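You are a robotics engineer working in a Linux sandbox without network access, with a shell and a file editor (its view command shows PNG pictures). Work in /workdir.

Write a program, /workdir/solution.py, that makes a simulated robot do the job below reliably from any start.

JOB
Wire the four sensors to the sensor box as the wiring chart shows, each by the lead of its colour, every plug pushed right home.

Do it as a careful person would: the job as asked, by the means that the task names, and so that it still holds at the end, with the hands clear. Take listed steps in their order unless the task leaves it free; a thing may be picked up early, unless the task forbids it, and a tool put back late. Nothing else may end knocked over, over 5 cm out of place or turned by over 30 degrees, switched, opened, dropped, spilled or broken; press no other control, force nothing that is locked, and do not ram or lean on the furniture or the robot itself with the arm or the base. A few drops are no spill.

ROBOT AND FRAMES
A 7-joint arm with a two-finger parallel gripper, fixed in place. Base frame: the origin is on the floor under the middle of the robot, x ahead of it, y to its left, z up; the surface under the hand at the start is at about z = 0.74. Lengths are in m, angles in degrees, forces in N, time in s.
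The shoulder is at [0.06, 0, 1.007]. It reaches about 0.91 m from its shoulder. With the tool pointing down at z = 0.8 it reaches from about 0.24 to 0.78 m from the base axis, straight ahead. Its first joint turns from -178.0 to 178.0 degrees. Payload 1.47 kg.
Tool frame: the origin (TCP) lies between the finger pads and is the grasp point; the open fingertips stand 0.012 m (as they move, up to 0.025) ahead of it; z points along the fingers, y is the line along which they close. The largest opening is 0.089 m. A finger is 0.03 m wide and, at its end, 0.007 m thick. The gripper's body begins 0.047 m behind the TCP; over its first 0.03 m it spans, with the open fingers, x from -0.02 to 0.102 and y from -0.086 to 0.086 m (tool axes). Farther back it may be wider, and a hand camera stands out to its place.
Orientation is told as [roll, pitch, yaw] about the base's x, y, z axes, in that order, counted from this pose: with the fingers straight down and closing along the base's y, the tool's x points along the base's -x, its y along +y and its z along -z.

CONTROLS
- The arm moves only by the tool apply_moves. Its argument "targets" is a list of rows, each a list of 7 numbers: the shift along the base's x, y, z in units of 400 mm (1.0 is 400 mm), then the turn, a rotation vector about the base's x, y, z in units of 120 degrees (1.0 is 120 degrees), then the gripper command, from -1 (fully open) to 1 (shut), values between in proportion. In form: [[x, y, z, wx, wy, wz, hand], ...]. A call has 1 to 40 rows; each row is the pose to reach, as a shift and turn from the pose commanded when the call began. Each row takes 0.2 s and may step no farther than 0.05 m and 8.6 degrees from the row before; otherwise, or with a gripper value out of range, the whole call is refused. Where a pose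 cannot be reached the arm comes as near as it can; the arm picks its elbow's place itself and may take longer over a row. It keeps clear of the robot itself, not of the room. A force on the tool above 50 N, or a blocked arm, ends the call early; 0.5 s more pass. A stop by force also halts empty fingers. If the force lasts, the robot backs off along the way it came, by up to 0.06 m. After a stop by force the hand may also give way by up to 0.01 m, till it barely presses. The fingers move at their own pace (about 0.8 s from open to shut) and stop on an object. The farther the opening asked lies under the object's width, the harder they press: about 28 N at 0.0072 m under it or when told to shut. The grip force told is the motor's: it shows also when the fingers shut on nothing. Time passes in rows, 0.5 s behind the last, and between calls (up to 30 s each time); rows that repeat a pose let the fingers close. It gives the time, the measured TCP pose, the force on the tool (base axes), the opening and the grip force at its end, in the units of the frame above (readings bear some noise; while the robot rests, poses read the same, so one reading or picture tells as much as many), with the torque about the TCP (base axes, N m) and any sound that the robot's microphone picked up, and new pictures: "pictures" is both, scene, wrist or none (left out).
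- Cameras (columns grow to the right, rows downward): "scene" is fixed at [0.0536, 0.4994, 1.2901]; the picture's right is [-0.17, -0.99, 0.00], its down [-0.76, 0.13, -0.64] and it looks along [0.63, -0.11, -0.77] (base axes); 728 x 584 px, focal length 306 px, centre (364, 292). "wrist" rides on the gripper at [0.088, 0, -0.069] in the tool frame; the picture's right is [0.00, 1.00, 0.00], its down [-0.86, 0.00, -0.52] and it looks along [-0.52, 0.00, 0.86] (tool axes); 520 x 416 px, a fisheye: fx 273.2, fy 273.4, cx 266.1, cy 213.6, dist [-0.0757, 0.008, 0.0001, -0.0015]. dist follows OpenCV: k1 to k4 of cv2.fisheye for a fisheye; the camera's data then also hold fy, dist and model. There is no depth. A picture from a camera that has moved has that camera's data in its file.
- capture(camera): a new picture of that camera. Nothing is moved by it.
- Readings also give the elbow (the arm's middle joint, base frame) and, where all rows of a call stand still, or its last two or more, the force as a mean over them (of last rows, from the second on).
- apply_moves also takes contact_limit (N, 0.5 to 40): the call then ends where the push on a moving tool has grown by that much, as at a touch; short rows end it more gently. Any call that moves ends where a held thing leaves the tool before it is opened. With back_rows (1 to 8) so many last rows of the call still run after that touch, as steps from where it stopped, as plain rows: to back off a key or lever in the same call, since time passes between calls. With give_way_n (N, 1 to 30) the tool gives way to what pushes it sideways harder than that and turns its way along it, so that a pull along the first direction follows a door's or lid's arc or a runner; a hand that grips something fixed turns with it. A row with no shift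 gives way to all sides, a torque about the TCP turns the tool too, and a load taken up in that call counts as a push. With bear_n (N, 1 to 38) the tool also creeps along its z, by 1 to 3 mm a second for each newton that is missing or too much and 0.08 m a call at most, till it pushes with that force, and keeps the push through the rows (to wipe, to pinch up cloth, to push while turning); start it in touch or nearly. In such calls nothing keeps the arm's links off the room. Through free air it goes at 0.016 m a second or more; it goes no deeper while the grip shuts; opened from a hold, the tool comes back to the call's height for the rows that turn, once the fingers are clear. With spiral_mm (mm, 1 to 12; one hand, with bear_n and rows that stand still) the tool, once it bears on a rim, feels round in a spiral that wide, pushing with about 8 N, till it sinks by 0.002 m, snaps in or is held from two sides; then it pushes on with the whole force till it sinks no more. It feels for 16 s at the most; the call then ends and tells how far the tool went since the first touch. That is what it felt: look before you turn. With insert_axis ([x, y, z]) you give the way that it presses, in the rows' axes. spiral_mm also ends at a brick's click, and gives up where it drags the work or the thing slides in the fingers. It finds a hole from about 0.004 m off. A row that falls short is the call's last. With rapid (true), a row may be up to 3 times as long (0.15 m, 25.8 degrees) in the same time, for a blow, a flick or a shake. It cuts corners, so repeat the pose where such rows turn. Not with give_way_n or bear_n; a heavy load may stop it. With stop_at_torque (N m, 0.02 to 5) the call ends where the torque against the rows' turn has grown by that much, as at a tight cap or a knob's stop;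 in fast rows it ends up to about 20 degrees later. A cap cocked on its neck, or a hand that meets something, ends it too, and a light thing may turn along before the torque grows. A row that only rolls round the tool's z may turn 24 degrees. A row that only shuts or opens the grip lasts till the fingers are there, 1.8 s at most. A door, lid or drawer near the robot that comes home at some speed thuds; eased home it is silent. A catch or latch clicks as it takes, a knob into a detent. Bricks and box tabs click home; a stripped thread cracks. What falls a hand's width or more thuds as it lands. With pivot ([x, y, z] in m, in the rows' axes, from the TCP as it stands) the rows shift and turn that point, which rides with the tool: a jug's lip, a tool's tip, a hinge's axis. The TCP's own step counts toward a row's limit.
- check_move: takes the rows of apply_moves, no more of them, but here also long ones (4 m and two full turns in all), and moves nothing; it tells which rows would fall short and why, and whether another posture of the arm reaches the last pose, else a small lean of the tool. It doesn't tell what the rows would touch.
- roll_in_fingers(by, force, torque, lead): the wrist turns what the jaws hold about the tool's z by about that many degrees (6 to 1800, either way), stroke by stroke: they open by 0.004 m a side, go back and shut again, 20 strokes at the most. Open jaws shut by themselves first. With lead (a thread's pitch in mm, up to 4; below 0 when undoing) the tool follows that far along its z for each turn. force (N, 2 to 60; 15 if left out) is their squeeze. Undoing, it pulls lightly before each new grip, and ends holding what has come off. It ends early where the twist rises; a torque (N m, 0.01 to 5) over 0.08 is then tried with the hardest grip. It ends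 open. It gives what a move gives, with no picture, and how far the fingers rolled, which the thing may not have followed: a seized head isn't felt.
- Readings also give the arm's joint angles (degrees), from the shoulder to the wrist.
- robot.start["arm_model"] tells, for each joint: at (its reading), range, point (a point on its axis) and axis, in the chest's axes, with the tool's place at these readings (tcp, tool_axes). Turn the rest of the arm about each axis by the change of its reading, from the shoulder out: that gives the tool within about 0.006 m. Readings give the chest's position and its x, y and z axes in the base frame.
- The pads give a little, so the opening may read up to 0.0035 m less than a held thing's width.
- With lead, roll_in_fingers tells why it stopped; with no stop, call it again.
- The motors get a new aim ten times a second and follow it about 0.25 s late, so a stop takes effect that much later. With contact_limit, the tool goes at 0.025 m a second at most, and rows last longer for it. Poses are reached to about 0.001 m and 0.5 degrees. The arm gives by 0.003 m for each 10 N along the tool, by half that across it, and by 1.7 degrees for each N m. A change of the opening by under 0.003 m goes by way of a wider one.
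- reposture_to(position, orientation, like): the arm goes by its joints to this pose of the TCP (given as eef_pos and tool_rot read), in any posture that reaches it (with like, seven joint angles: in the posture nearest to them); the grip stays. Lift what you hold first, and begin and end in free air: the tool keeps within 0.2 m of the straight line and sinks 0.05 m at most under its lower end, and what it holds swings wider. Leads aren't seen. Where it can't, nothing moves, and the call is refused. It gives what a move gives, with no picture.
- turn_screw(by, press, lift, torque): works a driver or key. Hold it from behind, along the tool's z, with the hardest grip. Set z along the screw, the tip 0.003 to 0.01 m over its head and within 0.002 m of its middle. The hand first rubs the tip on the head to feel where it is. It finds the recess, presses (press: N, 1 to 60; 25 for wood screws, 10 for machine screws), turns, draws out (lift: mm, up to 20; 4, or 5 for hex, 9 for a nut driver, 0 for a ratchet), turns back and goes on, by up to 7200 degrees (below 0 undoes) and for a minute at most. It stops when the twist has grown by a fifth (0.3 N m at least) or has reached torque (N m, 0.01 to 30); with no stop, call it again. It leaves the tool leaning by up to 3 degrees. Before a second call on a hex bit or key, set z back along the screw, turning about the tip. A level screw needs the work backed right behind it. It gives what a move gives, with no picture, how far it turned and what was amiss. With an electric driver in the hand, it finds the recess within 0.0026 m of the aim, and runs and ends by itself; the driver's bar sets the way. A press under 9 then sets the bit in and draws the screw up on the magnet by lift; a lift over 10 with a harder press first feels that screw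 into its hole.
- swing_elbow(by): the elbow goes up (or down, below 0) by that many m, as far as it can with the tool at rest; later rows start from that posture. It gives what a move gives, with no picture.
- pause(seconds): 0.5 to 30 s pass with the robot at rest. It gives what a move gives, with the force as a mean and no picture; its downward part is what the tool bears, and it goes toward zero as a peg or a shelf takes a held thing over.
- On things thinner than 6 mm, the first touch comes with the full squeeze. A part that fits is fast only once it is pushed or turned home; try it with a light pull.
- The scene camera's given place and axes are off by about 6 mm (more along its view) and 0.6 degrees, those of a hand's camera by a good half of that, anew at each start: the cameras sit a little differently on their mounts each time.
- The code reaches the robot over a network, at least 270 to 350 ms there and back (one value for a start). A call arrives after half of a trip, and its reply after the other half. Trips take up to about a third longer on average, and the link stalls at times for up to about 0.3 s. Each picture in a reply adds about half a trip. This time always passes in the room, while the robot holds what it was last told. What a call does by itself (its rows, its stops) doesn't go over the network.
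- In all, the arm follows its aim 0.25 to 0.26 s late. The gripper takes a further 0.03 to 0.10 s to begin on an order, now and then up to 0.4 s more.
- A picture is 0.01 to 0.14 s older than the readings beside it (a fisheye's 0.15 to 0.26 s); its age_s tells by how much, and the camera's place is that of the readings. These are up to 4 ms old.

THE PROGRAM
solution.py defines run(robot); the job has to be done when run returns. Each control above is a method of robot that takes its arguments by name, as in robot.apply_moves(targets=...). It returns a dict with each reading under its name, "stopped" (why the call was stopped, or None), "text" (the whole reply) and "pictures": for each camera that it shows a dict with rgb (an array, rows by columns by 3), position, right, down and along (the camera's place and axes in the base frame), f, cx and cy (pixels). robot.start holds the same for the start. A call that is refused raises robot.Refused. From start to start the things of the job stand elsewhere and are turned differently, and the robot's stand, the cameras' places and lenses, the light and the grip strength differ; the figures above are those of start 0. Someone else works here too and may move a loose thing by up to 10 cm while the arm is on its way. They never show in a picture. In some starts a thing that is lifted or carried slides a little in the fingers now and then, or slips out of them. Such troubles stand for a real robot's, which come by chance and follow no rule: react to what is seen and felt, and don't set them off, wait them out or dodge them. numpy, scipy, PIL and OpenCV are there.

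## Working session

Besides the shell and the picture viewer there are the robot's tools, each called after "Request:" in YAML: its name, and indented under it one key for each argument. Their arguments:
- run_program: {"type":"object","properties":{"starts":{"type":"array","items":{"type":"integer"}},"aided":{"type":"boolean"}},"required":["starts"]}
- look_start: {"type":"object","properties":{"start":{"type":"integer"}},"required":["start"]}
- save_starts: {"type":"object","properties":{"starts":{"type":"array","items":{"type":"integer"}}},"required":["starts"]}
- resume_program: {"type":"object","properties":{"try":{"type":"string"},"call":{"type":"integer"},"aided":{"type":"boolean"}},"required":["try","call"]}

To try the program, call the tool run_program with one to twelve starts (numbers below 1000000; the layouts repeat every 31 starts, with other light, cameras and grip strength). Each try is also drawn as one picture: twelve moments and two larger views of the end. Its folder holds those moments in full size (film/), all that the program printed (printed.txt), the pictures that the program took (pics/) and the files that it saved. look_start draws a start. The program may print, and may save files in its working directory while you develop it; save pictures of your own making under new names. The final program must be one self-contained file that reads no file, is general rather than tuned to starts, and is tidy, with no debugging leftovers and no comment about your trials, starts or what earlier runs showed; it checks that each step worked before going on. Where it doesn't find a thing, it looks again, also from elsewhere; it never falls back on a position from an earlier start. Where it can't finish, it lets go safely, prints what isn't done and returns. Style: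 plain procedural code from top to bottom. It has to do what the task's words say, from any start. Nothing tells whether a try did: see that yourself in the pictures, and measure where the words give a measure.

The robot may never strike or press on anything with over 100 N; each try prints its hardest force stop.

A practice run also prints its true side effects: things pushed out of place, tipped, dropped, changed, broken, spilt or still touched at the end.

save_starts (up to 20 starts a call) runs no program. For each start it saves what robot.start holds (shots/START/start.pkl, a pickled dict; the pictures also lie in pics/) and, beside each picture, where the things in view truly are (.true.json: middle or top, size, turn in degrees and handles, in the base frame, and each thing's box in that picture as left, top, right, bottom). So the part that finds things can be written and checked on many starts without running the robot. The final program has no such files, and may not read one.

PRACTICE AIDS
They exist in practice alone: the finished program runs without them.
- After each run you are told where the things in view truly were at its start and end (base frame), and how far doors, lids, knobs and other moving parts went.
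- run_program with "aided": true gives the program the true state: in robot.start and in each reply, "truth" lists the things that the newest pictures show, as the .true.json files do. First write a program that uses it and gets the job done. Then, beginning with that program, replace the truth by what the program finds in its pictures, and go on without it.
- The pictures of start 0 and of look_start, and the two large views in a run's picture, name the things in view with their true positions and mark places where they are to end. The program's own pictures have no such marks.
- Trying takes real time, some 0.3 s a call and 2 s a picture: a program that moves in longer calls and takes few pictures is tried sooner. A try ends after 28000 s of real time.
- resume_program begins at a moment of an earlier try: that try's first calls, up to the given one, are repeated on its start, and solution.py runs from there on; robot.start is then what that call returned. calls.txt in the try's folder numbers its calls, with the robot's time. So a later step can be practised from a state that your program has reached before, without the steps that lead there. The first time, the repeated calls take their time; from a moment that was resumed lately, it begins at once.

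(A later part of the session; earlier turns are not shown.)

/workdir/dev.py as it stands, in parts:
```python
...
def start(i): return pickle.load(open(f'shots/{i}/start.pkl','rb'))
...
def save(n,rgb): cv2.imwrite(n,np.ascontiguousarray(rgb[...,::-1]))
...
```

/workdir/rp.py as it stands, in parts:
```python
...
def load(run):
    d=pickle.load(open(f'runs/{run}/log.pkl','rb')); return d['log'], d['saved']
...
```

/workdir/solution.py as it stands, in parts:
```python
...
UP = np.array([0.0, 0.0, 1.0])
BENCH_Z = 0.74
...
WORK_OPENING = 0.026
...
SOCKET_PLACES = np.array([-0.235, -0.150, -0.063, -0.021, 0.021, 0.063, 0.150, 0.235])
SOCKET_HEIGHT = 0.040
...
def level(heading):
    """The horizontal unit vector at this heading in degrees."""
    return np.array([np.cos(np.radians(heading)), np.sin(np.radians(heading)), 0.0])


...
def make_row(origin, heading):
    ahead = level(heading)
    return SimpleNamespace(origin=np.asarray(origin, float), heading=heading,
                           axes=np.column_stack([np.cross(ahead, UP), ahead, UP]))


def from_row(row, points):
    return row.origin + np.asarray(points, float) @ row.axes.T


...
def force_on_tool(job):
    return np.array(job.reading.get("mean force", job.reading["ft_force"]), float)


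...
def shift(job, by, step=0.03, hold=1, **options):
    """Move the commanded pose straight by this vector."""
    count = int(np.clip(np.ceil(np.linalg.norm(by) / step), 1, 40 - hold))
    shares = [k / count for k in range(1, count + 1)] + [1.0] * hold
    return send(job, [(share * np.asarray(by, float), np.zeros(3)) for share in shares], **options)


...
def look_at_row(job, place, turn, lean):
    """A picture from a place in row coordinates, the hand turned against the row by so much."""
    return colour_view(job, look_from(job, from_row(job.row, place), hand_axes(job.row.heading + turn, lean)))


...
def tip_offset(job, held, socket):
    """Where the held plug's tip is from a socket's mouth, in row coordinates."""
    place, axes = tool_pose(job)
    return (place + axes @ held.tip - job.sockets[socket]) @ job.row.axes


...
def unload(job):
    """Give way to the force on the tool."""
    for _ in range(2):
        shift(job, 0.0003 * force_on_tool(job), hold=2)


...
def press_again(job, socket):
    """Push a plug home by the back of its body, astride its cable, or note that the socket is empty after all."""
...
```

Request:
run_program:
  starts: [220,221,222,223,224,225,226,227,228,229,230,231]
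  aided: false

```text
start 220: the program ran to its end; ended at 809 s after 253 calls; force stops 0; side effects: none; picture: runs/043_start220/film.png
truly, at the start (base frame, m): green lead middle [0.62, 0.217, 0.743]; green plug middle [0.499, 0.254, 0.747], turned -116.0 degrees; green plug middle [0.517, 0.296, 0.747], turned 67.0 degrees; yellow lead middle [0.529, 0.097, 0.743]; yellow plug middle [0.424, 0.171, 0.747], turned 49.0 degrees; yellow plug middle [0.457, 0.203, 0.747], turned 45.0 degrees; purple lead middle [0.219, 0.471, 0.745]; purple plug middle [0.256, 0.351, 0.748], turned -1.0 degrees; purple plug middle [0.296, 0.376, 0.747], turned 44.0 degrees; orange lead middle [0.361, 0.458, 0.743]; orange plug middle [0.406, 0.34, 0.747], turned -159.0 degrees; orange plug middle [0.447, 0.361, 0.747], turned 35.0 degrees
truly, at the end (base frame, m): green lead middle [0.363, 0.36, 0.761]; green plug middle [0.348, 0.525, 0.781], turned 156.0 degrees; green plug middle [0.529, 0.344, 0.781], turned 145.0 degrees; yellow lead middle [0.351, 0.35, 0.761]; yellow plug middle [0.409, 0.465, 0.78], turned 134.0 degrees; yellow plug middle [0.47, 0.404, 0.78], turned -45.0 degrees; purple lead middle [0.503, 0.197, 0.766]; purple plug middle [0.559, 0.315, 0.781], turned -126.0 degrees; purple plug middle [0.621, 0.253, 0.78], turned 138.0 degrees; orange lead middle [0.515, 0.209, 0.761]; orange plug middle [0.681, 0.193, 0.779], turned -126.0 degrees; orange plug middle [0.5, 0.374, 0.78], turned 135.0 degrees; blue case middle [0.75, 0.007, 0.748], turned -42.0 degrees; orange case middle [0.834, 0.092, 0.748], turned -49.0 degrees
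truly, parts that move: brown mailer left inner wall turns from 90 (shut) to 0 (open) degrees: -0 at the start, -0 to -0 on the way, -0 at the end; brown mailer left wall top turns from 90 (shut) to 0 (open) degrees: -0 at the start, -0 to -0 on the way, -0 at the end
All four sensors are wired to the box.

start 221: the program ran to its end; ended at 889 s after 271 calls; force stops 0; side effects: none; picture: runs/043_start221/film.png
truly, at the start (base frame, m): green lead middle [0.657, 0.194, 0.743]; green plug middle [0.554, 0.27, 0.747], turned -140.0 degrees; green plug middle [0.587, 0.302, 0.747], turned 45.0 degrees; yellow lead middle [0.521, 0.159, 0.743]; yellow plug middle [0.44, 0.258, 0.747], turned 35.0 degrees; yellow plug middle [0.481, 0.28, 0.747], turned 30.0 degrees; purple lead middle [0.241, 0.423, 0.743]; purple plug middle [0.343, 0.345, 0.747], turned -117.0 degrees; purple plug middle [0.364, 0.386, 0.747], turned -117.0 degrees; orange lead middle [0.366, 0.526, 0.743]; orange plug middle [0.432, 0.417, 0.747], turned 44.0 degrees; orange plug middle [0.467, 0.447, 0.747], turned 42.0 degrees
truly, at the end (base frame, m): green lead middle [0.364, 0.43, 0.759]; green plug middle [0.349, 0.596, 0.78], turned -81.0 degrees; green plug middle [0.529, 0.415, 0.78], turned 137.0 degrees; yellow lead middle [0.356, 0.415, 0.76]; yellow plug middle [0.409, 0.536, 0.78], turned -44.0 degrees; yellow plug middle [0.47, 0.474, 0.78], turned 125.0 degrees; purple lead middle [0.504, 0.266, 0.76]; purple plug middle [0.621, 0.324, 0.78], turned 135.0 degrees; purple plug middle [0.559, 0.385, 0.78], turned 106.0 degrees; orange lead middle [0.516, 0.279, 0.76]; orange plug middle [0.681, 0.264, 0.78], turned 158.0 degrees; orange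 plug middle [0.5, 0.444, 0.78], turned 140.0 degrees; blue case middle [0.75, 0.078, 0.748], turned -42.0 degrees; orange case middle [0.834, 0.163, 0.748], turned -49.0 degrees
truly, parts that move: brown mailer left inner wall turns from 90 (shut) to 0 (open) degrees: -0 at the start, -0 to -0 on the way, -0 at the end; brown mailer left wall top turns from 90 (shut) to 0 (open) degrees: -0 at the start, -0 to -0 on the way, -0 at the end
All four sensors are wired to the box.

start 222: the program ran to its end; ended at 870 s after 278 calls; force stops 0; side effects: none; picture: runs/043_start222/film.png
truly, at the start (base frame, m): green lead middle [0.7, 0.196, 0.743]; green plug middle [0.583, 0.25, 0.747], turned -128.0 degrees; green plug middle [0.609, 0.288, 0.747], turned 56.0 degrees; yellow lead middle [0.62, 0.037, 0.742]; yellow plug middle [0.55, 0.145, 0.747], turned 22.0 degrees; yellow plug middle [0.593, 0.162, 0.747], turned 22.0 degrees; purple lead middle [0.333, 0.319, 0.742]; purple plug middle [0.44, 0.249, 0.747], turned -112.0 degrees; purple plug middle [0.458, 0.292, 0.747], turned -112.0 degrees; orange lead middle [0.398, 0.454, 0.743]; orange plug middle [0.484, 0.359, 0.747], turned 55.0 degrees; orange plug middle [0.512, 0.396, 0.747], turned 54.0 degrees
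truly, at the end (base frame, m): green lead middle [0.433, 0.36, 0.765]; green plug middle [0.419, 0.525, 0.78], turned 158.0 degrees; green plug middle [0.6, 0.344, 0.78], turned 140.0 degrees; yellow lead middle [0.424, 0.346, 0.758]; yellow plug middle [0.479, 0.465, 0.78], turned -39.0 degrees; yellow plug middle [0.541, 0.404, 0.78], turned 23.0 degrees; purple lead middle [0.573, 0.196, 0.762]; purple plug middle [0.691, 0.253, 0.78], turned -40.0 degrees; purple plug middle [0.63, 0.315, 0.781], turned -33.0 degrees; orange lead middle [0.588, 0.208, 0.761]; orange plug middle [0.751, 0.193, 0.78], turned -43.0 degrees; orange plug middle [0.571, 0.374, 0.78], turned 134.0 degrees; blue case middle [0.82, 0.007, 0.748], turned -42.0 degrees; orange case middle [0.905, 0.092, 0.748], turned -49.0 degrees
truly, parts that move: brown mailer left inner wall turns from 90 (shut) to 0 (open) degrees: -0 at the start, -0 to -0 on the way, -0 at the end
All four sensors are wired to the box.

start 223: the program ran to its end; ended at 970 s after 310 calls; force stops 0; side effects: none; picture: runs/043_start223/film.png
truly, at the start (base frame, m): green lead middle [0.602, 0.065, 0.745]; green plug middle [0.53, 0.171, 0.748], turned -141.0 degrees; green plug middle [0.573, 0.189, 0.747], turned -157.0 degrees; yellow lead middle [0.537, 0.102, 0.743]; yellow plug middle [0.423, 0.154, 0.747], turned 52.0 degrees; yellow plug middle [0.447, 0.195, 0.747], turned 153.0 degrees; purple lead middle [0.215, 0.372, 0.743]; purple plug middle [0.276, 0.259, 0.747], turned 40.0 degrees; purple plug middle [0.312, 0.288, 0.747], turned -149.0 degrees; orange lead middle [0.354, 0.441, 0.743]; orange plug middle [0.401, 0.331, 0.747], turned 20.0 degrees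; orange plug middle [0.445, 0.346, 0.747], turned 20.0 degrees
truly, at the end (base frame, m): green lead middle [0.364, 0.288, 0.76]; green plug middle [0.349, 0.454, 0.78], turned 137.0 degrees; green plug middle [0.529, 0.274, 0.78], turned 139.0 degrees; yellow lead middle [0.35, 0.278, 0.762]; yellow plug middle [0.408, 0.395, 0.781], turned -98.0 degrees; yellow plug middle [0.47, 0.333, 0.78], turned -47.0 degrees; purple lead middle [0.502, 0.127, 0.76]; purple plug middle [0.621, 0.182, 0.78], turned -67.0 degrees; purple plug middle [0.559, 0.244, 0.78], turned -40.0 degrees; orange lead middle [0.523, 0.134, 0.764]; orange plug middle [0.681, 0.122, 0.78], turned 134.0 degrees; orange plug middle [0.5, 0.303, 0.781], turned 115.0 degrees; blue case middle [0.75, -0.064, 0.748], turned -42.0 degrees; orange case middle [0.834, 0.021, 0.748], turned -49.0 degrees
truly, parts that move: brown mailer left inner wall turns from 90 (shut) to 0 (open) degrees: -0 at the start, -0 to -0 on the way, -0 at the end; brown mailer left wall top turns from 90 (shut) to 0 (open) degrees: -0 at the start, -0 to -0 on the way, -0 at the end
All four sensors are wired to the box.

start 224: the program ran to its end; ended at 1092 s after 349 calls; force stops 0; side effects: none; picture: runs/043_start224/film.png
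truly, at the start (base frame, m): green lead middle [0.557, 0.169, 0.743]; green plug middle [0.457, 0.25, 0.747], turned -142.0 degrees; green plug middle [0.492, 0.28, 0.747], turned 42.0 degrees; yellow lead middle [0.433, 0.091, 0.743]; yellow plug middle [0.366, 0.201, 0.747], turned 21.0 degrees; yellow plug middle [0.41, 0.217, 0.747], turned 21.0 degrees; purple lead middle [0.22, 0.351, 0.743]; purple plug middle [0.289, 0.244, 0.747], turned 43.0 degrees; purple plug middle [0.323, 0.275, 0.747], turned -165.0 degrees; orange lead middle [0.216, 0.44, 0.743]; orange plug middle [0.309, 0.352, 0.747], turned 57.0 degrees; orange plug middle [0.334, 0.39, 0.747], turned 60.0 degrees
truly, at the end (base frame, m): green lead middle [0.295, 0.352, 0.768]; green plug middle [0.278, 0.523, 0.78], turned 140.0 degrees; green plug middle [0.457, 0.344, 0.78], turned 139.0 degrees; yellow lead middle [0.282, 0.346, 0.765]; yellow plug middle [0.338, 0.465, 0.78], turned -69.0 degrees; yellow plug middle [0.399, 0.403, 0.781], turned 144.0 degrees; purple lead middle [0.442, 0.2, 0.792]; purple plug middle [0.549, 0.252, 0.779], turned 168.0 degrees; purple plug middle [0.488, 0.314, 0.78], turned 133.0 degrees; orange lead middle [0.442, 0.211, 0.762]; orange plug middle [0.61, 0.193, 0.78], turned -45.0 degrees; orange plug middle [0.429, 0.374, 0.78], turned -40.0 degrees; blue case middle [0.679, 0.007, 0.748], turned -42.0 degrees; orange case middle [0.764, 0.092, 0.748], turned -49.0 degrees
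truly, parts that move: brown mailer left inner wall turns from 90 (shut) to 0 (open) degrees: -0 at the start, -0 to -0 on the way, -0 at the end; brown mailer left wall top turns from 90 (shut) to 0 (open) degrees: -0 at the start, -0 to -0 on the way, -0 at the end
All four sensors are wired to the box.

start 225: the program ran to its end; ended at 953 s after 313 calls; force stops 0; side effects: none; picture: runs/043_start225/film.png
truly, at the start (base frame, m): green lead middle [0.66, 0.125, 0.743]; green plug middle [0.57, 0.217, 0.747], turned -149.0 degrees; green plug middle [0.608, 0.243, 0.747], turned 35.0 degrees; yellow lead middle [0.555, 0.066, 0.743]; yellow plug middle [0.455, 0.146, 0.747], turned 45.0 degrees; yellow plug middle [0.49, 0.176, 0.747], turned 42.0 degrees; purple lead middle [0.29, 0.391, 0.743]; purple plug middle [0.344, 0.275, 0.747], turned 37.0 degrees; purple plug middle [0.381, 0.301, 0.747], turned 38.0 degrees; orange lead middle [0.332, 0.53, 0.743]; orange plug middle [0.362, 0.411, 0.747], turned 16.0 degrees; orange plug middle [0.406, 0.423, 0.747], turned 16.0 degrees; blue case middle [0.75, 0.007, 0.748], turned -42.0 degrees
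truly, at the end (base frame, m): green lead middle [0.364, 0.358, 0.764]; green plug middle [0.349, 0.525, 0.78], turned 131.0 degrees; green plug middle [0.53, 0.344, 0.78], turned -45.0 degrees; yellow lead middle [0.354, 0.346, 0.759]; yellow plug middle [0.409, 0.465, 0.78], turned -38.0 degrees; yellow plug middle [0.47, 0.404, 0.78], turned 133.0 degrees; purple lead middle [0.504, 0.195, 0.76]; purple plug middle [0.621, 0.253, 0.78], turned 135.0 degrees; purple plug middle [0.559, 0.315, 0.78], turned 134.0 degrees; orange lead middle [0.518, 0.206, 0.759]; orange plug middle [0.68, 0.193, 0.779], turned 140.0 degrees; orange plug middle [0.5, 0.374, 0.78], turned 140.0 degrees; blue case middle [0.75, 0.007, 0.748], turned -42.0 degrees; orange case middle [0.834, 0.092, 0.748], turned -49.0 degrees
truly, parts that move: brown mailer left inner wall turns from 90 (shut) to 0 (open) degrees: -0 at the start, -0 to -0 on the way, -0 at the end; brown mailer left wall top turns from 90 (shut) to 0 (open) degrees: -0 at the start, -0 to -0 on the way, -0 at the end
All four sensors are wired to the box.

start 226: the program ran to its end; ended at 889 s after 276 calls; force stops 0; side effects: none; picture: runs/043_start226/film.png
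truly, at the start (base frame, m): green lead middle [0.502, 0.261, 0.745]; green plug middle [0.416, 0.353, 0.747], turned -146.0 degrees; green plug middle [0.45, 0.381, 0.747], turned -146.0 degrees; yellow lead middle [0.486, 0.189, 0.745]; yellow plug middle [0.368, 0.244, 0.747], turned 53.0 degrees; yellow plug middle [0.397, 0.279, 0.747], turned 55.0 degrees; purple lead middle [0.232, 0.421, 0.743]; purple plug middle [0.3, 0.312, 0.747], turned 43.0 degrees; purple plug middle [0.334, 0.343, 0.747], turned 45.0 degrees; orange lead middle [0.257, 0.586, 0.743]; orange plug middle [0.296, 0.464, 0.747], turned 30.0 degrees; orange plug middle [0.337, 0.486, 0.747], turned 29.0 degrees
truly, at the end (base frame, m): green lead middle [0.294, 0.43, 0.76]; green plug middle [0.278, 0.596, 0.78], turned 137.0 degrees; green plug middle [0.459, 0.415, 0.78], turned 132.0 degrees; yellow lead middle [0.281, 0.418, 0.762]; yellow plug middle [0.338, 0.536, 0.78], turned -56.0 degrees; yellow plug middle [0.4, 0.474, 0.78], turned -46.0 degrees; purple lead middle [0.432, 0.267, 0.759]; purple plug middle [0.55, 0.324, 0.78], turned -49.0 degrees; purple plug middle [0.489, 0.385, 0.78], turned 135.0 degrees; orange lead middle [0.452, 0.275, 0.764]; orange plug middle [0.61, 0.264, 0.78], turned 135.0 degrees; orange plug middle [0.429, 0.445, 0.78], turned 140.0 degrees; blue case middle [0.679, 0.078, 0.748], turned -42.0 degrees; orange case middle [0.764, 0.163, 0.748], turned -49.0 degrees
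truly, parts that move: brown mailer left inner wall turns from 90 (shut) to 0 (open) degrees: -0 at the start, -0 to -0 on the way, -0 at the end; brown mailer left wall top turns from 90 (shut) to 0 (open) degrees: -0 at the start, -0 to -0 on the way, -0 at the end
All four sensors are wired to the box.

start 227: the program ran to its end; ended at 795 s after 246 calls; force stops 0; side effects: none; picture: runs/043_start227/film.png
truly, at the start (base frame, m): green lead middle [0.593, 0.262, 0.743]; green plug middle [0.503, 0.354, 0.747], turned -149.0 degrees; green plug middle [0.541, 0.379, 0.747], turned 36.0 degrees; yellow lead middle [0.566, 0.128, 0.743]; yellow plug middle [0.461, 0.203, 0.747], turned 48.0 degrees; yellow plug middle [0.494, 0.235, 0.747], turned 45.0 degrees; purple lead middle [0.374, 0.425, 0.743]; purple plug middle [0.392, 0.298, 0.747], turned 20.0 degrees; purple plug middle [0.436, 0.313, 0.747], turned 25.0 degrees; orange lead middle [0.334, 0.588, 0.743]; orange plug middle [0.374, 0.469, 0.747], turned -150.0 degrees; orange plug middle [0.416, 0.488, 0.747], turned 25.0 degrees
truly, at the end (base frame, m): green lead middle [0.361, 0.43, 0.771]; green plug middle [0.349, 0.596, 0.78], turned -175.0 degrees; green plug middle [0.529, 0.415, 0.781], turned 141.0 degrees; yellow lead middle [0.348, 0.422, 0.764]; yellow plug middle [0.409, 0.536, 0.78], turned 37.0 degrees; yellow plug middle [0.47, 0.474, 0.781], turned 135.0 degrees; purple lead middle [0.502, 0.269, 0.759]; purple plug middle [0.621, 0.324, 0.78], turned -45.0 degrees; purple plug middle [0.559, 0.385, 0.78], turned -45.0 degrees; orange lead middle [0.518, 0.277, 0.76]; orange plug middle [0.681, 0.264, 0.78], turned -31.0 degrees; orange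 plug middle [0.5, 0.445, 0.78], turned 137.0 degrees; blue case middle [0.75, 0.078, 0.748], turned -42.0 degrees; orange case middle [0.834, 0.163, 0.748], turned -49.0 degrees
truly, parts that move: brown mailer left inner wall turns from 90 (shut) to 0 (open) degrees: -0 at the start, -0 to -0 on the way, -0 at the end; brown mailer left wall top turns from 90 (shut) to 0 (open) degrees: -0 at the start, -0 to -0 on the way, -0 at the end
All four sensors are wired to the box.

start 228: the program ran to its end; ended at 954 s after 288 calls; force stops 0; side effects: none; picture: runs/043_start228/film.png
truly, at the start (base frame, m): green lead middle [0.594, 0.324, 0.743]; green plug middle [0.478, 0.367, 0.747], turned -115.0 degrees; green plug middle [0.496, 0.409, 0.747], turned 67.0 degrees; yellow lead middle [0.538, 0.218, 0.743]; yellow plug middle [0.429, 0.285, 0.747], turned 52.0 degrees; yellow plug middle [0.46, 0.319, 0.747], turned 49.0 degrees; purple lead middle [0.15, 0.551, 0.743]; purple plug middle [0.245, 0.466, 0.747], turned 59.0 degrees; purple plug middle [0.269, 0.505, 0.747], turned -123.0 degrees; orange lead middle [0.317, 0.524, 0.743]; orange plug middle [0.386, 0.416, 0.747], turned 45.0 degrees; orange plug middle [0.419, 0.447, 0.747], turned 44.0 degrees
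truly, at the end (base frame, m): green lead middle [0.328, 0.464, 0.766]; green plug middle [0.313, 0.631, 0.78], turned 128.0 degrees; green plug middle [0.494, 0.45, 0.78], turned -44.0 degrees; yellow lead middle [0.315, 0.454, 0.76]; yellow plug middle [0.373, 0.571, 0.78], turned 122.0 degrees; yellow plug middle [0.435, 0.51, 0.78], turned 134.0 degrees; purple lead middle [0.489, 0.291, 0.759]; purple plug middle [0.585, 0.359, 0.78], turned 135.0 degrees; purple plug middle [0.524, 0.421, 0.78], turned 135.0 degrees; orange lead middle [0.48, 0.315, 0.757]; orange plug middle [0.645, 0.299, 0.78], turned -175.0 degrees; orange plug middle [0.465, 0.479, 0.779], turned -155.0 degrees; blue case middle [0.714, 0.113, 0.748], turned -42.0 degrees; orange case middle [0.799, 0.198, 0.748], turned -49.0 degrees
truly, parts that move: brown mailer left inner wall turns from 90 (shut) to 0 (open) degrees: -0 at the start, -0 to -0 on the way, -0 at the end; brown mailer left wall top turns from 90 (shut) to 0 (open) degrees: -0 at the start, -0 to -0 on the way, -0 at the end
All four sensors are wired to the box.

start 229: the program ran to its end; ended at 1034 s after 345 calls; force stops 0; side effects: none; picture: runs/043_start229/film.png
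truly, at the start (base frame, m): green lead middle [0.636, 0.116, 0.743]; green plug middle [0.562, 0.221, 0.747], turned -158.0 degrees; green plug middle [0.603, 0.241, 0.747], turned 27.0 degrees; yellow lead middle [0.616, 0.015, 0.743]; yellow plug middle [0.527, 0.108, 0.747], turned 38.0 degrees; yellow plug middle [0.566, 0.133, 0.747], turned 35.0 degrees; purple lead middle [0.311, 0.49, 0.743]; purple plug middle [0.384, 0.385, 0.747], turned -136.0 degrees; purple plug middle [0.416, 0.417, 0.747], turned -136.0 degrees; orange lead middle [0.359, 0.337, 0.743]; orange plug middle [0.459, 0.257, 0.747], turned 64.0 degrees; orange plug middle [0.481, 0.297, 0.747], turned 62.0 degrees; wiring chart middle [0.799, 0.445, 0.873], turned -36.0 degrees
truly, at the end (base frame, m): green lead middle [0.414, 0.341, 0.772]; green plug middle [0.384, 0.49, 0.78], turned 40.0 degrees; green plug middle [0.564, 0.309, 0.778], turned 101.0 degrees; yellow lead middle [0.384, 0.314, 0.761]; yellow plug middle [0.444, 0.43, 0.78], turned -11.0 degrees; yellow plug middle [0.505, 0.368, 0.781], turned 142.0 degrees; purple lead middle [0.531, 0.175, 0.775]; purple plug middle [0.656, 0.218, 0.78], turned -59.0 degrees; purple plug middle [0.595, 0.278, 0.78], turned 160.0 degrees; orange lead middle [0.543, 0.201, 0.79]; orange plug middle [0.715, 0.158, 0.78], turned 117.0 degrees; orange plug middle [0.535, 0.339, 0.778], turned 154.0 degrees; blue case middle [0.785, -0.028, 0.748], turned -42.0 degrees; orange case middle [0.87, 0.057, 0.748], turned -49.0 degrees
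truly, parts that move: brown mailer left inner wall turns from 90 (shut) to 0 (open) degrees: -0 at the start, -0 to -0 on the way, -0 at the end; brown mailer left wall top turns from 90 (shut) to 0 (open) degrees: -0 at the start, -0 to -0 on the way, -0 at the end
All four sensors are wired to the box.

start 230: the program ran to its end; ended at 959 s after 294 calls; force stops 0; side effects: none; picture: runs/043_start230/film.png
truly, at the start (base frame, m): green lead middle [0.619, 0.086, 0.743]; green plug middle [0.526, 0.174, 0.747], turned -147.0 degrees; green plug middle [0.563, 0.201, 0.747], turned 38.0 degrees; yellow lead middle [0.526, 0.028, 0.743]; yellow plug middle [0.433, 0.116, 0.747], turned 40.0 degrees; yellow plug middle [0.471, 0.143, 0.747], turned 37.0 degrees; purple lead middle [0.29, 0.308, 0.743]; purple plug middle [0.341, 0.192, 0.747], turned 35.0 degrees; purple plug middle [0.38, 0.217, 0.747], turned -148.0 degrees; orange lead middle [0.254, 0.443, 0.743]; orange plug middle [0.327, 0.339, 0.747], turned 45.0 degrees; orange plug middle [0.353, 0.364, 0.747], turned 43.0 degrees; wiring chart middle [0.618, 0.547, 0.873], turned -53.0 degrees
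truly, at the end (base frame, m): green lead middle [0.328, 0.323, 0.765]; green plug middle [0.313, 0.49, 0.78], turned -47.0 degrees; green plug middle [0.494, 0.309, 0.78], turned -156.0 degrees; yellow lead middle [0.308, 0.321, 0.76]; yellow plug middle [0.373, 0.429, 0.779], turned 84.0 degrees; yellow plug middle [0.434, 0.368, 0.779], turned 126.0 degrees; purple lead middle [0.467, 0.162, 0.76]; purple plug middle [0.585, 0.218, 0.78], turned 131.0 degrees; purple plug middle [0.524, 0.279, 0.78], turned 40.0 degrees; orange lead middle [0.479, 0.174, 0.76]; orange plug middle [0.645, 0.158, 0.78], turned -50.0 degrees; orange plug middle [0.465, 0.338, 0.78], turned -42.0 degrees; blue case middle [0.714, -0.028, 0.748], turned -42.0 degrees; orange case middle [0.799, 0.057, 0.748], turned -49.0 degrees
truly, parts that move: brown mailer left inner wall turns from 90 (shut) to 0 (open) degrees: -0 at the start, -0 to -0 on the way, -0 at the end; brown mailer left wall top turns from 90 (shut) to 0 (open) degrees: -0 at the start, -0 to -0 on the way, -0 at the end
All four sensors are wired to the box.

start 231: the program ran to its end; ended at 1012 s after 317 calls; force stops 0; side effects: none; picture: runs/043_start231/film.png
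truly, at the start (base frame, m): green lead middle [0.583, 0.2, 0.747]; green plug middle [0.497, 0.293, 0.747], turned 46.0 degrees; green plug middle [0.54, 0.312, 0.748], turned -16.0 degrees; yellow lead middle [0.516, 0.169, 0.743]; yellow plug middle [0.4, 0.225, 0.747], turned 60.0 degrees; yellow plug middle [0.424, 0.255, 0.747], turned 57.0 degrees; purple lead middle [0.301, 0.408, 0.743]; purple plug middle [0.412, 0.344, 0.747], turned 72.0 degrees; purple plug middle [0.428, 0.387, 0.747], turned 73.0 degrees; orange lead middle [0.184, 0.527, 0.743]; orange plug middle [0.292, 0.459, 0.747], turned 71.0 degrees; orange plug middle [0.309, 0.502, 0.747], turned 69.0 degrees
truly, at the end (base frame, m): green lead middle [0.298, 0.43, 0.764]; green plug middle [0.278, 0.595, 0.78], turned -48.0 degrees; green plug middle [0.459, 0.415, 0.78], turned 134.0 degrees; yellow lead middle [0.28, 0.418, 0.763]; yellow plug middle [0.338, 0.536, 0.78], turned 136.0 degrees; yellow plug middle [0.399, 0.474, 0.781], turned 151.0 degrees; purple lead middle [0.435, 0.264, 0.76]; purple plug middle [0.55, 0.324, 0.781], turned 71.0 degrees; purple plug middle [0.489, 0.385, 0.78], turned 7.0 degrees; orange lead middle [0.442, 0.282, 0.761]; orange plug middle [0.609, 0.264, 0.781], turned 124.0 degrees; orange plug middle [0.429, 0.445, 0.78], turned 75.0 degrees; blue case middle [0.679, 0.078, 0.748], turned -42.0 degrees; orange case middle [0.764, 0.163, 0.748], turned -49.0 degrees
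truly, parts that move: brown mailer left inner wall turns from 90 (shut) to 0 (open) degrees: -0 at the start, -0 to -0 on the way, -0 at the end; brown mailer left wall top turns from 90 (shut) to 0 (open) degrees: -0 at the start, -0 to -0 on the way, -0 at the end
All four sensors are wired to the box.
```

```bash
cd /workdir && cmp solution.py final_044.py && echo same && ls runs/043_start229 runs/043_start229/film && cat runs/043_start2*/printed.txt | sort | uniq -c && grep -c . runs/043_start229/calls.txt
```

```text
same
runs/043_start229:
calls.txt
film
film.png
pics
printed.txt
solution.py

runs/043_start229/film:
00_0s.png
01_25s.png
02_63s.png
03_129s.png
04_171s.png
05_214s.png
06_324s.png
07_401s.png
08_511s.png
09_633s.png
10_847s.png
11_1034s.png
     12 All four sensors are wired to the box.
345
```

View /workdir/runs/043_start229/film.png

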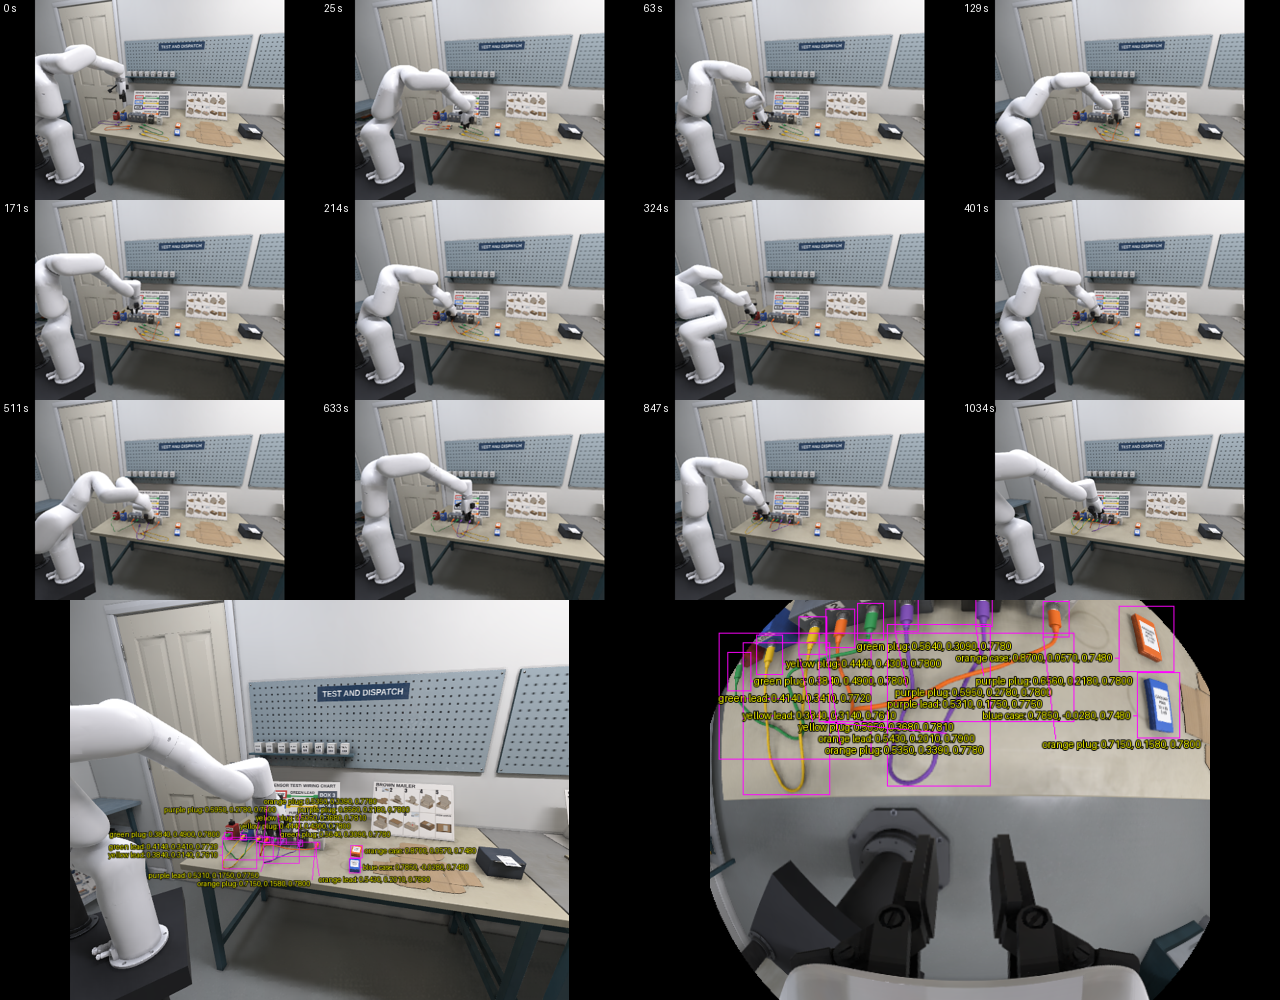

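```bash
cd /workdir && cat > depth_check.py <<'E'
import numpy as np
D={
220:((.75,.007),[(.348,.525),(.529,.344),(.409,.465),(.47,.404),(.559,.315),(.621,.253),(.681,.193),(.5,.374)]),
221:((.75,.078),[(.349,.596),(.529,.415),(.409,.536),(.47,.474),(.621,.324),(.559,.385),(.681,.264),(.5,.444)]),
222:((.82,.007),[(.419,.525),(.6,.344),(.479,.465),(.541,.404),(.691,.253),(.63,.315),(.751,.193),(.571,.374)]),
223:((.75,-.064),[(.349,.454),(.529,.274),(.408,.395),(.47,.333),(.621,.182),(.559,.244),(.681,.122),(.5,.303)]),
224:((.679,.007),[(.278,.523),(.457,.344),(.338,.465),(.399,.403),(.549,.252),(.488,.314),(.61,.193),(.429,.374)]),
225:((.75,.007),[(.349,.525),(.53,.344),(.409,.465),(.47,.404),(.621,.253),(.559,.315),(.68,.193),(.5,.374)]),
226:((.679,.078),[(.278,.596),(.459,.415),(.338,.536),(.4,.474),(.55,.324),(.489,.385),(.61,.264),(.429,.445)]),
227:((.75,.078),[(.349,.596),(.529,.415),(.409,.536),(.47,.474),(.621,.324),(.559,.385),(.681,.264),(.5,.445)]),
228:((.714,.113),[(.313,.631),(.494,.45),(.373,.571),(.435,.51),(.585,.359),(.524,.421),(.645,.299),(.465,.479)]),
229:((.785,-.028),[(.384,.49),(.564,.309),(.444,.43),(.505,.368),(.656,.218),(.595,.278),(.715,.158),(.535,.339)]),
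230:((.714,-.028),[(.313,.49),(.494,.309),(.373,.429),(.434,.368),(.585,.218),(.524,.279),(.645,.158),(.465,.338)]),
231:((.679,.078),[(.278,.595),(.459,.415),(.338,.536),(.399,.474),(.55,.324),(.489,.385),(.609,.264),(.429,.445)]),
}
for s,(c,p) in D.items():
    r=(np.array(p)-c); d=r.sum(1)/2**.5*1000; a=(r[:,0]-r[:,1])/2**.5*1000
    print(s,np.round(d-82.7,1),np.round(a+414.5+235-0).astype(int)-0)
E
python3 depth_check.py; ls runs/043_start224/pics | tail -8; tail -12 runs/043_start224/calls.txt | cut -c1-200; grep -n -i -E "snap|pop|thud" runs/043_start224/calls.txt | cut -c1-200 | head -20
```

```text
220 [-0.7 -0.7  0.   0.   0.   0.   0.   0. ] [ -1 255  85 171 297 384 469 213]
221 [ 0.  -0.7  0.  -0.7  0.  -0.7  0.  -0.7] [  0 255  85 171 384 297 469 214]
222 [0.  0.  0.  0.7 0.  0.7 0.  0.7] [  0 256  85 171 384 297 469 214]
223 [0. 0. 0. 0. 0. 0. 0. 0.] [  0 254  83 171 384 297 469 213]
224 [-1.4 -1.4  0.  -0.7 -1.4 -0.7  0.   0. ] [  1 254  85 171 384 297 469 213]
225 [ 0.   0.   0.   0.   0.   0.  -0.7  0. ] [  0 256  85 171 384 297 468 213]
226 [0. 0. 0. 0. 0. 0. 0. 0.] [  0 256  85 172 384 298 469 213]
227 [ 0.  -0.7  0.  -0.7  0.  -0.7  0.   0. ] [  0 255  85 171 384 297 469 213]
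228 [0.  0.  0.  0.7 0.  0.7 0.  0. ] [  0 256  85 171 384 297 469 215]
229 [ 0.  -0.7  0.  -0.7  0.  -0.7 -0.7  0. ] [  0 255  85 171 384 299 468 213]
230 [ 0.   0.  -0.7 -0.7  0.   0.   0.   0. ] [  0 256  85 171 384 298 469 215]
231 [-0.7  0.   0.  -0.7  0.   0.  -0.7  0. ] [  0 256  85 171 384 298 468 213]
374_wrist.json
374_wrist.png
395_wrist.json
395_wrist.png
396_wrist.json
396_wrist.png
397_wrist.json
397_wrist.png
338 1066.3 s apply_moves
339 1068.1 s apply_moves
340 1070.0 s apply_moves
341 1071.4 s apply_moves
342 1073.1 s apply_moves
343 1075.3 s apply_moves
344 1076.7 s apply_moves
345 1082.3 s apply_moves
346 1085.0 s reposture_to
347 1086.7 s apply_moves
348 1089.3 s apply_moves
349 1092.0 s apply_moves
```

```bash
cd /workdir && python3 - <<'E'
from PIL import Image
import glob
def last(run):
    return sorted(glob.glob(f'runs/{run}/pics/*_wrist.png'))[-3:]
W=Image.new('RGB',(1560,4*390))
a=last('043_start224'); b=last('043_start226')
print(a,b)
for k,f in enumerate([a[0],b[0],a[2],b[2]]):
    im=Image.open(f).crop((0,0,520,130)).resize((1560,390),Image.LANCZOS)
    W.paste(im,(0,390*k))
W.save('/tmp/cmp224.png')
E
ls runs/043_start224/pics | grep png | tr '\n' ' '; cat rp.py | head -40
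```

```text
['runs/043_start224/pics/395_wrist.png', 'runs/043_start224/pics/396_wrist.png', 'runs/043_start224/pics/397_wrist.png'] ['runs/043_start226/pics/316_wrist.png', 'runs/043_start226/pics/317_wrist.png', 'runs/043_start226/pics/318_wrist.png']
000_scene.png 000_wrist.png 002_wrist.png 004_wrist.png 005_wrist.png 007_wrist.png 008_wrist.png 010_wrist.png 011_wrist.png 013_wrist.png 014_wrist.png 015_wrist.png 018_wrist.png 020_wrist.png 021_wrist.png 025_wrist.png 030_wrist.png 035_wrist.png 060_wrist.png 061_wrist.png 062_wrist.png 065_wrist.png 070_wrist.png 073_wrist.png 106_wrist.png 107_wrist.png 108_wrist.png 111_wrist.png 116_wrist.png 119_wrist.png 138_wrist.png 139_wrist.png 140_wrist.png 143_wrist.png 148_wrist.png 160_wrist.png 161_wrist.png 162_wrist.png 165_wrist.png 170_wrist.png 174_wrist.png 193_wrist.png 194_wrist.png 195_wrist.png 197_wrist.png 203_wrist.png 205_wrist.png 225_wrist.png 226_wrist.png 227_wrist.png 230_wrist.png 234_wrist.png 244_wrist.png 245_wrist.png 246_wrist.png 248_wrist.png 253_wrist.png 257_wrist.png 278_wrist.png 279_wrist.png 280_wrist.png 282_wrist.png 286_wrist.png 289_wrist.png 309_wrist.png 311_wrist.png 312_wrist.png 314_wrist.png 318_wrist.png 331_wrist.png 332_wrist.png 333_wrist.png 335_wrist.png 340_wrist.png 344_wrist.png 364_wrist.png 365_wrist.png 366_wrist.png 368_wrist.png 372_wrist.png 374_wrist.png 395_wrist.png 396_wrist.png 397_wrist.png import pickle, numpy as np, cv2, importlib
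from types import SimpleNamespace
import sol
from dev import save, grid
def load(run):
    d=pickle.load(open(f'runs/{run}/log.pkl','rb')); return d['log'], d['saved']
def views(run, mount=None):
    log,saved=load(run); out=[]; last=None
    for i,(n,kw,r) in enumerate(log):
        if 'eef_pos' in r: last=r
        if 'wrist' in (r.get('pictures') or {}):
            job=SimpleNamespace(reading={**last,**r},mount=saved['mount'] if mount is None else mount)
            v=sol.latest_view(job); v.call=i; out.append(v)
    return out,saved
def top(view,row,cell=0.00125,z=0.005):
    g=sol.plane_points(sol.from_row(row,[-0.33,0.04,z]),cell*row.axes[:,0],-cell*row.axes[:,1],int(0.68/cell),int(0.35/cell))
    return sol.sample(view.rgb,sol.project(view,g))
def tops(run,pick=None,cols=3,out='v/a.png',cell=0.00125):
    V,sv=views(run); row=sv['row']; ims=[]
    for v in V:
        if np.linalg.norm(sol.to_row(row,v.given_place)-[0,-0.08,0.32])<0.01:
            im=top(v,row,cell); im=np.clip(im*170/np.median(im),0,255).astype(np.uint8); cv2.putText(im,f'{run} {len(ims)} c{v.call}',(5,im.shape[0]-6),0,0.5,(255,255,0),1); ims.append(im)
    if pick is not None: ims=[ims[i] for i in pick if -len(ims)<=i<len(ims)]
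    if out: save(out,grid(ims,cols))
    return ims
def draw_cloud(row,cables,plugs=(),cell=0.00125):
    im=np.full((int(0.35/cell),int(0.68/cell),3),255,np.uint8); h=im.copy()
    for c,P in cables.items():
        for p in sol.to_row(row,P):
            q=(int((p[0]+0.33)/cell),int((0.04-p[1])/cell))
            cv2.circle(im,q,1,sol.LEADS[c][0],-1)
            col=cv2.applyColorMap(np.uint8([[min(255,max(0,p[2]/0.05*255))]]),cv2.COLORMAP_JET)[0,0][::-1]
            cv2.circle(h,q,1,tuple(int(x) for x in col),-1)
    for pl in plugs:
        a,b=[(int((p[0]+0.33)/cell),int((0.04-p[1])/cell)) for p in sol.to_row(row,[pl.tip-0.054*pl.axis,pl.tip])]
        cv2.arrowedLine(im,a,b,(0,0,0),1)
    return im,h
WIRING={'green': (0, 4), 'yellow': (1, 2), 'purple': (6, 5), 'orange': (7, 3)}
OWNER={s:c for c,ss in WIRING.items() for s in ss}
def scenes(run,pick=None):
```

View /tmp/cmp224.png

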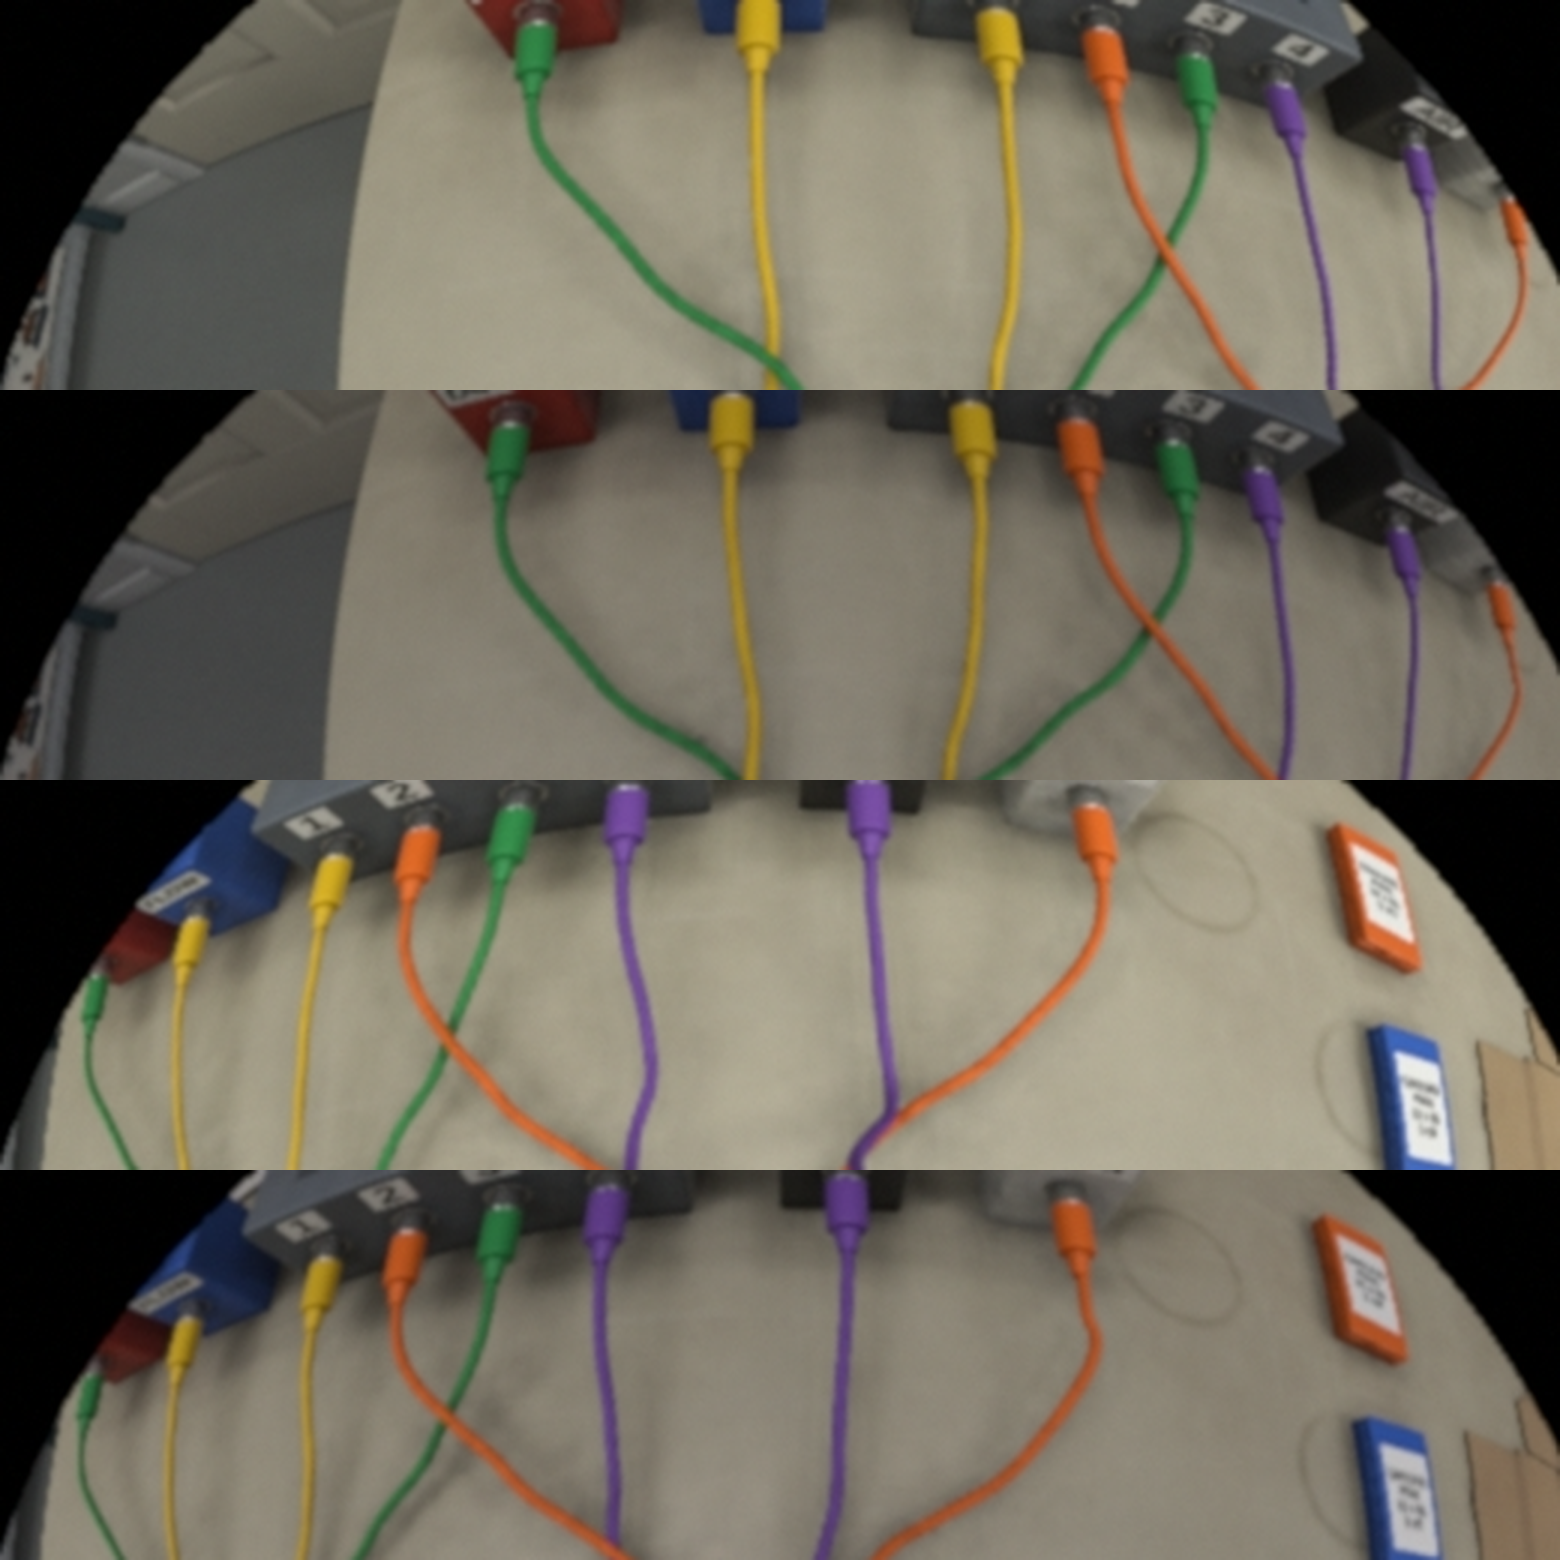

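```bash
cd /workdir && cp final_044.py solution.py && cat >> solution.py <<'E'


def run(robot):
    np.set_printoptions(precision=2, suppress=True)
    ahead = level(45); right = np.cross(ahead, UP)
    row = make_row(0.5847 * ahead + 0.0594 * right + BENCH_Z * UP, 45)
    job = SimpleNamespace(robot=robot, reading=robot.start, opening=WORK_OPENING, snapped=False, mount=np.zeros(6),
                          plugged={0: 'green', 4: 'green', 1: 'yellow', 2: 'yellow', 5: 'purple', 6: 'purple', 3: 'orange', 7: 'orange'},
                          unsure=set(), missed=[], presses=Counter(), setbacks=Counter(), moves=Counter(), row=row,
                          sockets=from_row(row, [(s, 0, SOCKET_HEIGHT) for s in SOCKET_PLACES]))
    def truth(tag):
        t = job.reading.get('truth') or []
        print(tag, [(x['name'][:3], x['middle'][:2], round((x['middle'][0] + x['middle'][1] - 0.8028) * 707, 1)) for x in t if 'plug' in x['name']])
    print(str(robot.start.get('truth'))[:600])
    truth('before')
    global listen, push_home
    old = listen
    def listen(job, reply):
        if reply.get('heard'): print('   heard', reply['heard'])
        return old(job, reply)
    def push_home(job, held, socket, line):
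        ahead = job.row.axes[:, 1]
        trace = [(round(tip_offset(job, held, socket)[1] * 1000, 1), round(float(-force_on_tool(job) @ ahead), 1))]
        for _ in range(14):
            shift(job, 0.0008 * ahead, step=0.001, hold=3)
            trace.append((round(tip_offset(job, held, socket)[1] * 1000, 1), round(float(-force_on_tool(job) @ ahead), 1)))
            if trace[-1][1] > 20: break
        print('socket', socket, [(float(a), b) for a, b in trace])
        unload(job)
        return True
    for socket in (0, 1, 4, 6, 7):
        press_again(job, socket)
    look_at_row(job, (0.0, -0.08, 0.32), 0, 8)
    truth('after')
E
python3 -c "import solution"; python3 -c "
import json,glob
print(json.dumps(json.load(open(glob.glob('shots/*/pics/*wrist.true.json')[0])))[:600])" 2>&1 | tail -2; ls shots | head -3; ls shots/$(ls shots | head -1)/*
```

```text
{"time_s": 0.0, "things": [{"name": "green lead", "centre": [0.62, 0.217, 0.743], "corners": [[0.522, 0.244, 0.747], [0.687, 0.158, 0.742], [0.703, 0.188, 0.742], [0.54, 0.286, 0.747]], "top_z": 0.747, "box": [167, 246, 219, 314]}, {"name": "green plug", "centre": [0.499, 0.254, 0.747], "size": [0.015, 0.015, 0.054], "yaw": -116.0, "tilt": 90, "foot_top_z": [0.74, 0.755], "box": [188, 219, 202, 248]}, {"name": "green plug", "centre": [0.517, 0.296, 0.747], "size": [0.015, 0.015, 0.054], "yaw": 67.0, "tilt": 90, "foot_top_z": [0.74, 0.755], "box": [214, 229, 230, 257]}, {"name": "yellow lead", 
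0
1
10
shots/0/start.pkl

shots/0/pics:
000_scene.json
000_scene.png
000_scene.true.json
000_wrist.json
000_wrist.png
000_wrist.true.json
```

```bash
cd /workdir && python3 - <<'E'
s=open('solution.py').read()
s=s.replace("""        print(tag, [(x['name'][:3], x['middle'][:2], round((x['middle'][0] + x['middle'][1] - 0.8028) * 707, 1)) for x in t if 'plug' in x['name']])
    print(str(robot.start.get('truth'))[:600])
""","""        t = t.get('things', []) if isinstance(t, dict) else t
        print(tag, [(x['name'][:3], x['centre'][:2], round((x['centre'][0] + x['centre'][1] - 0.8028) * 707, 1), x.get('tilt')) for x in t if 'plug' in x['name']])
""")
open('solution.py','w').write(s)
E
python3 -c "import solution"
```

```text
(no output)
```

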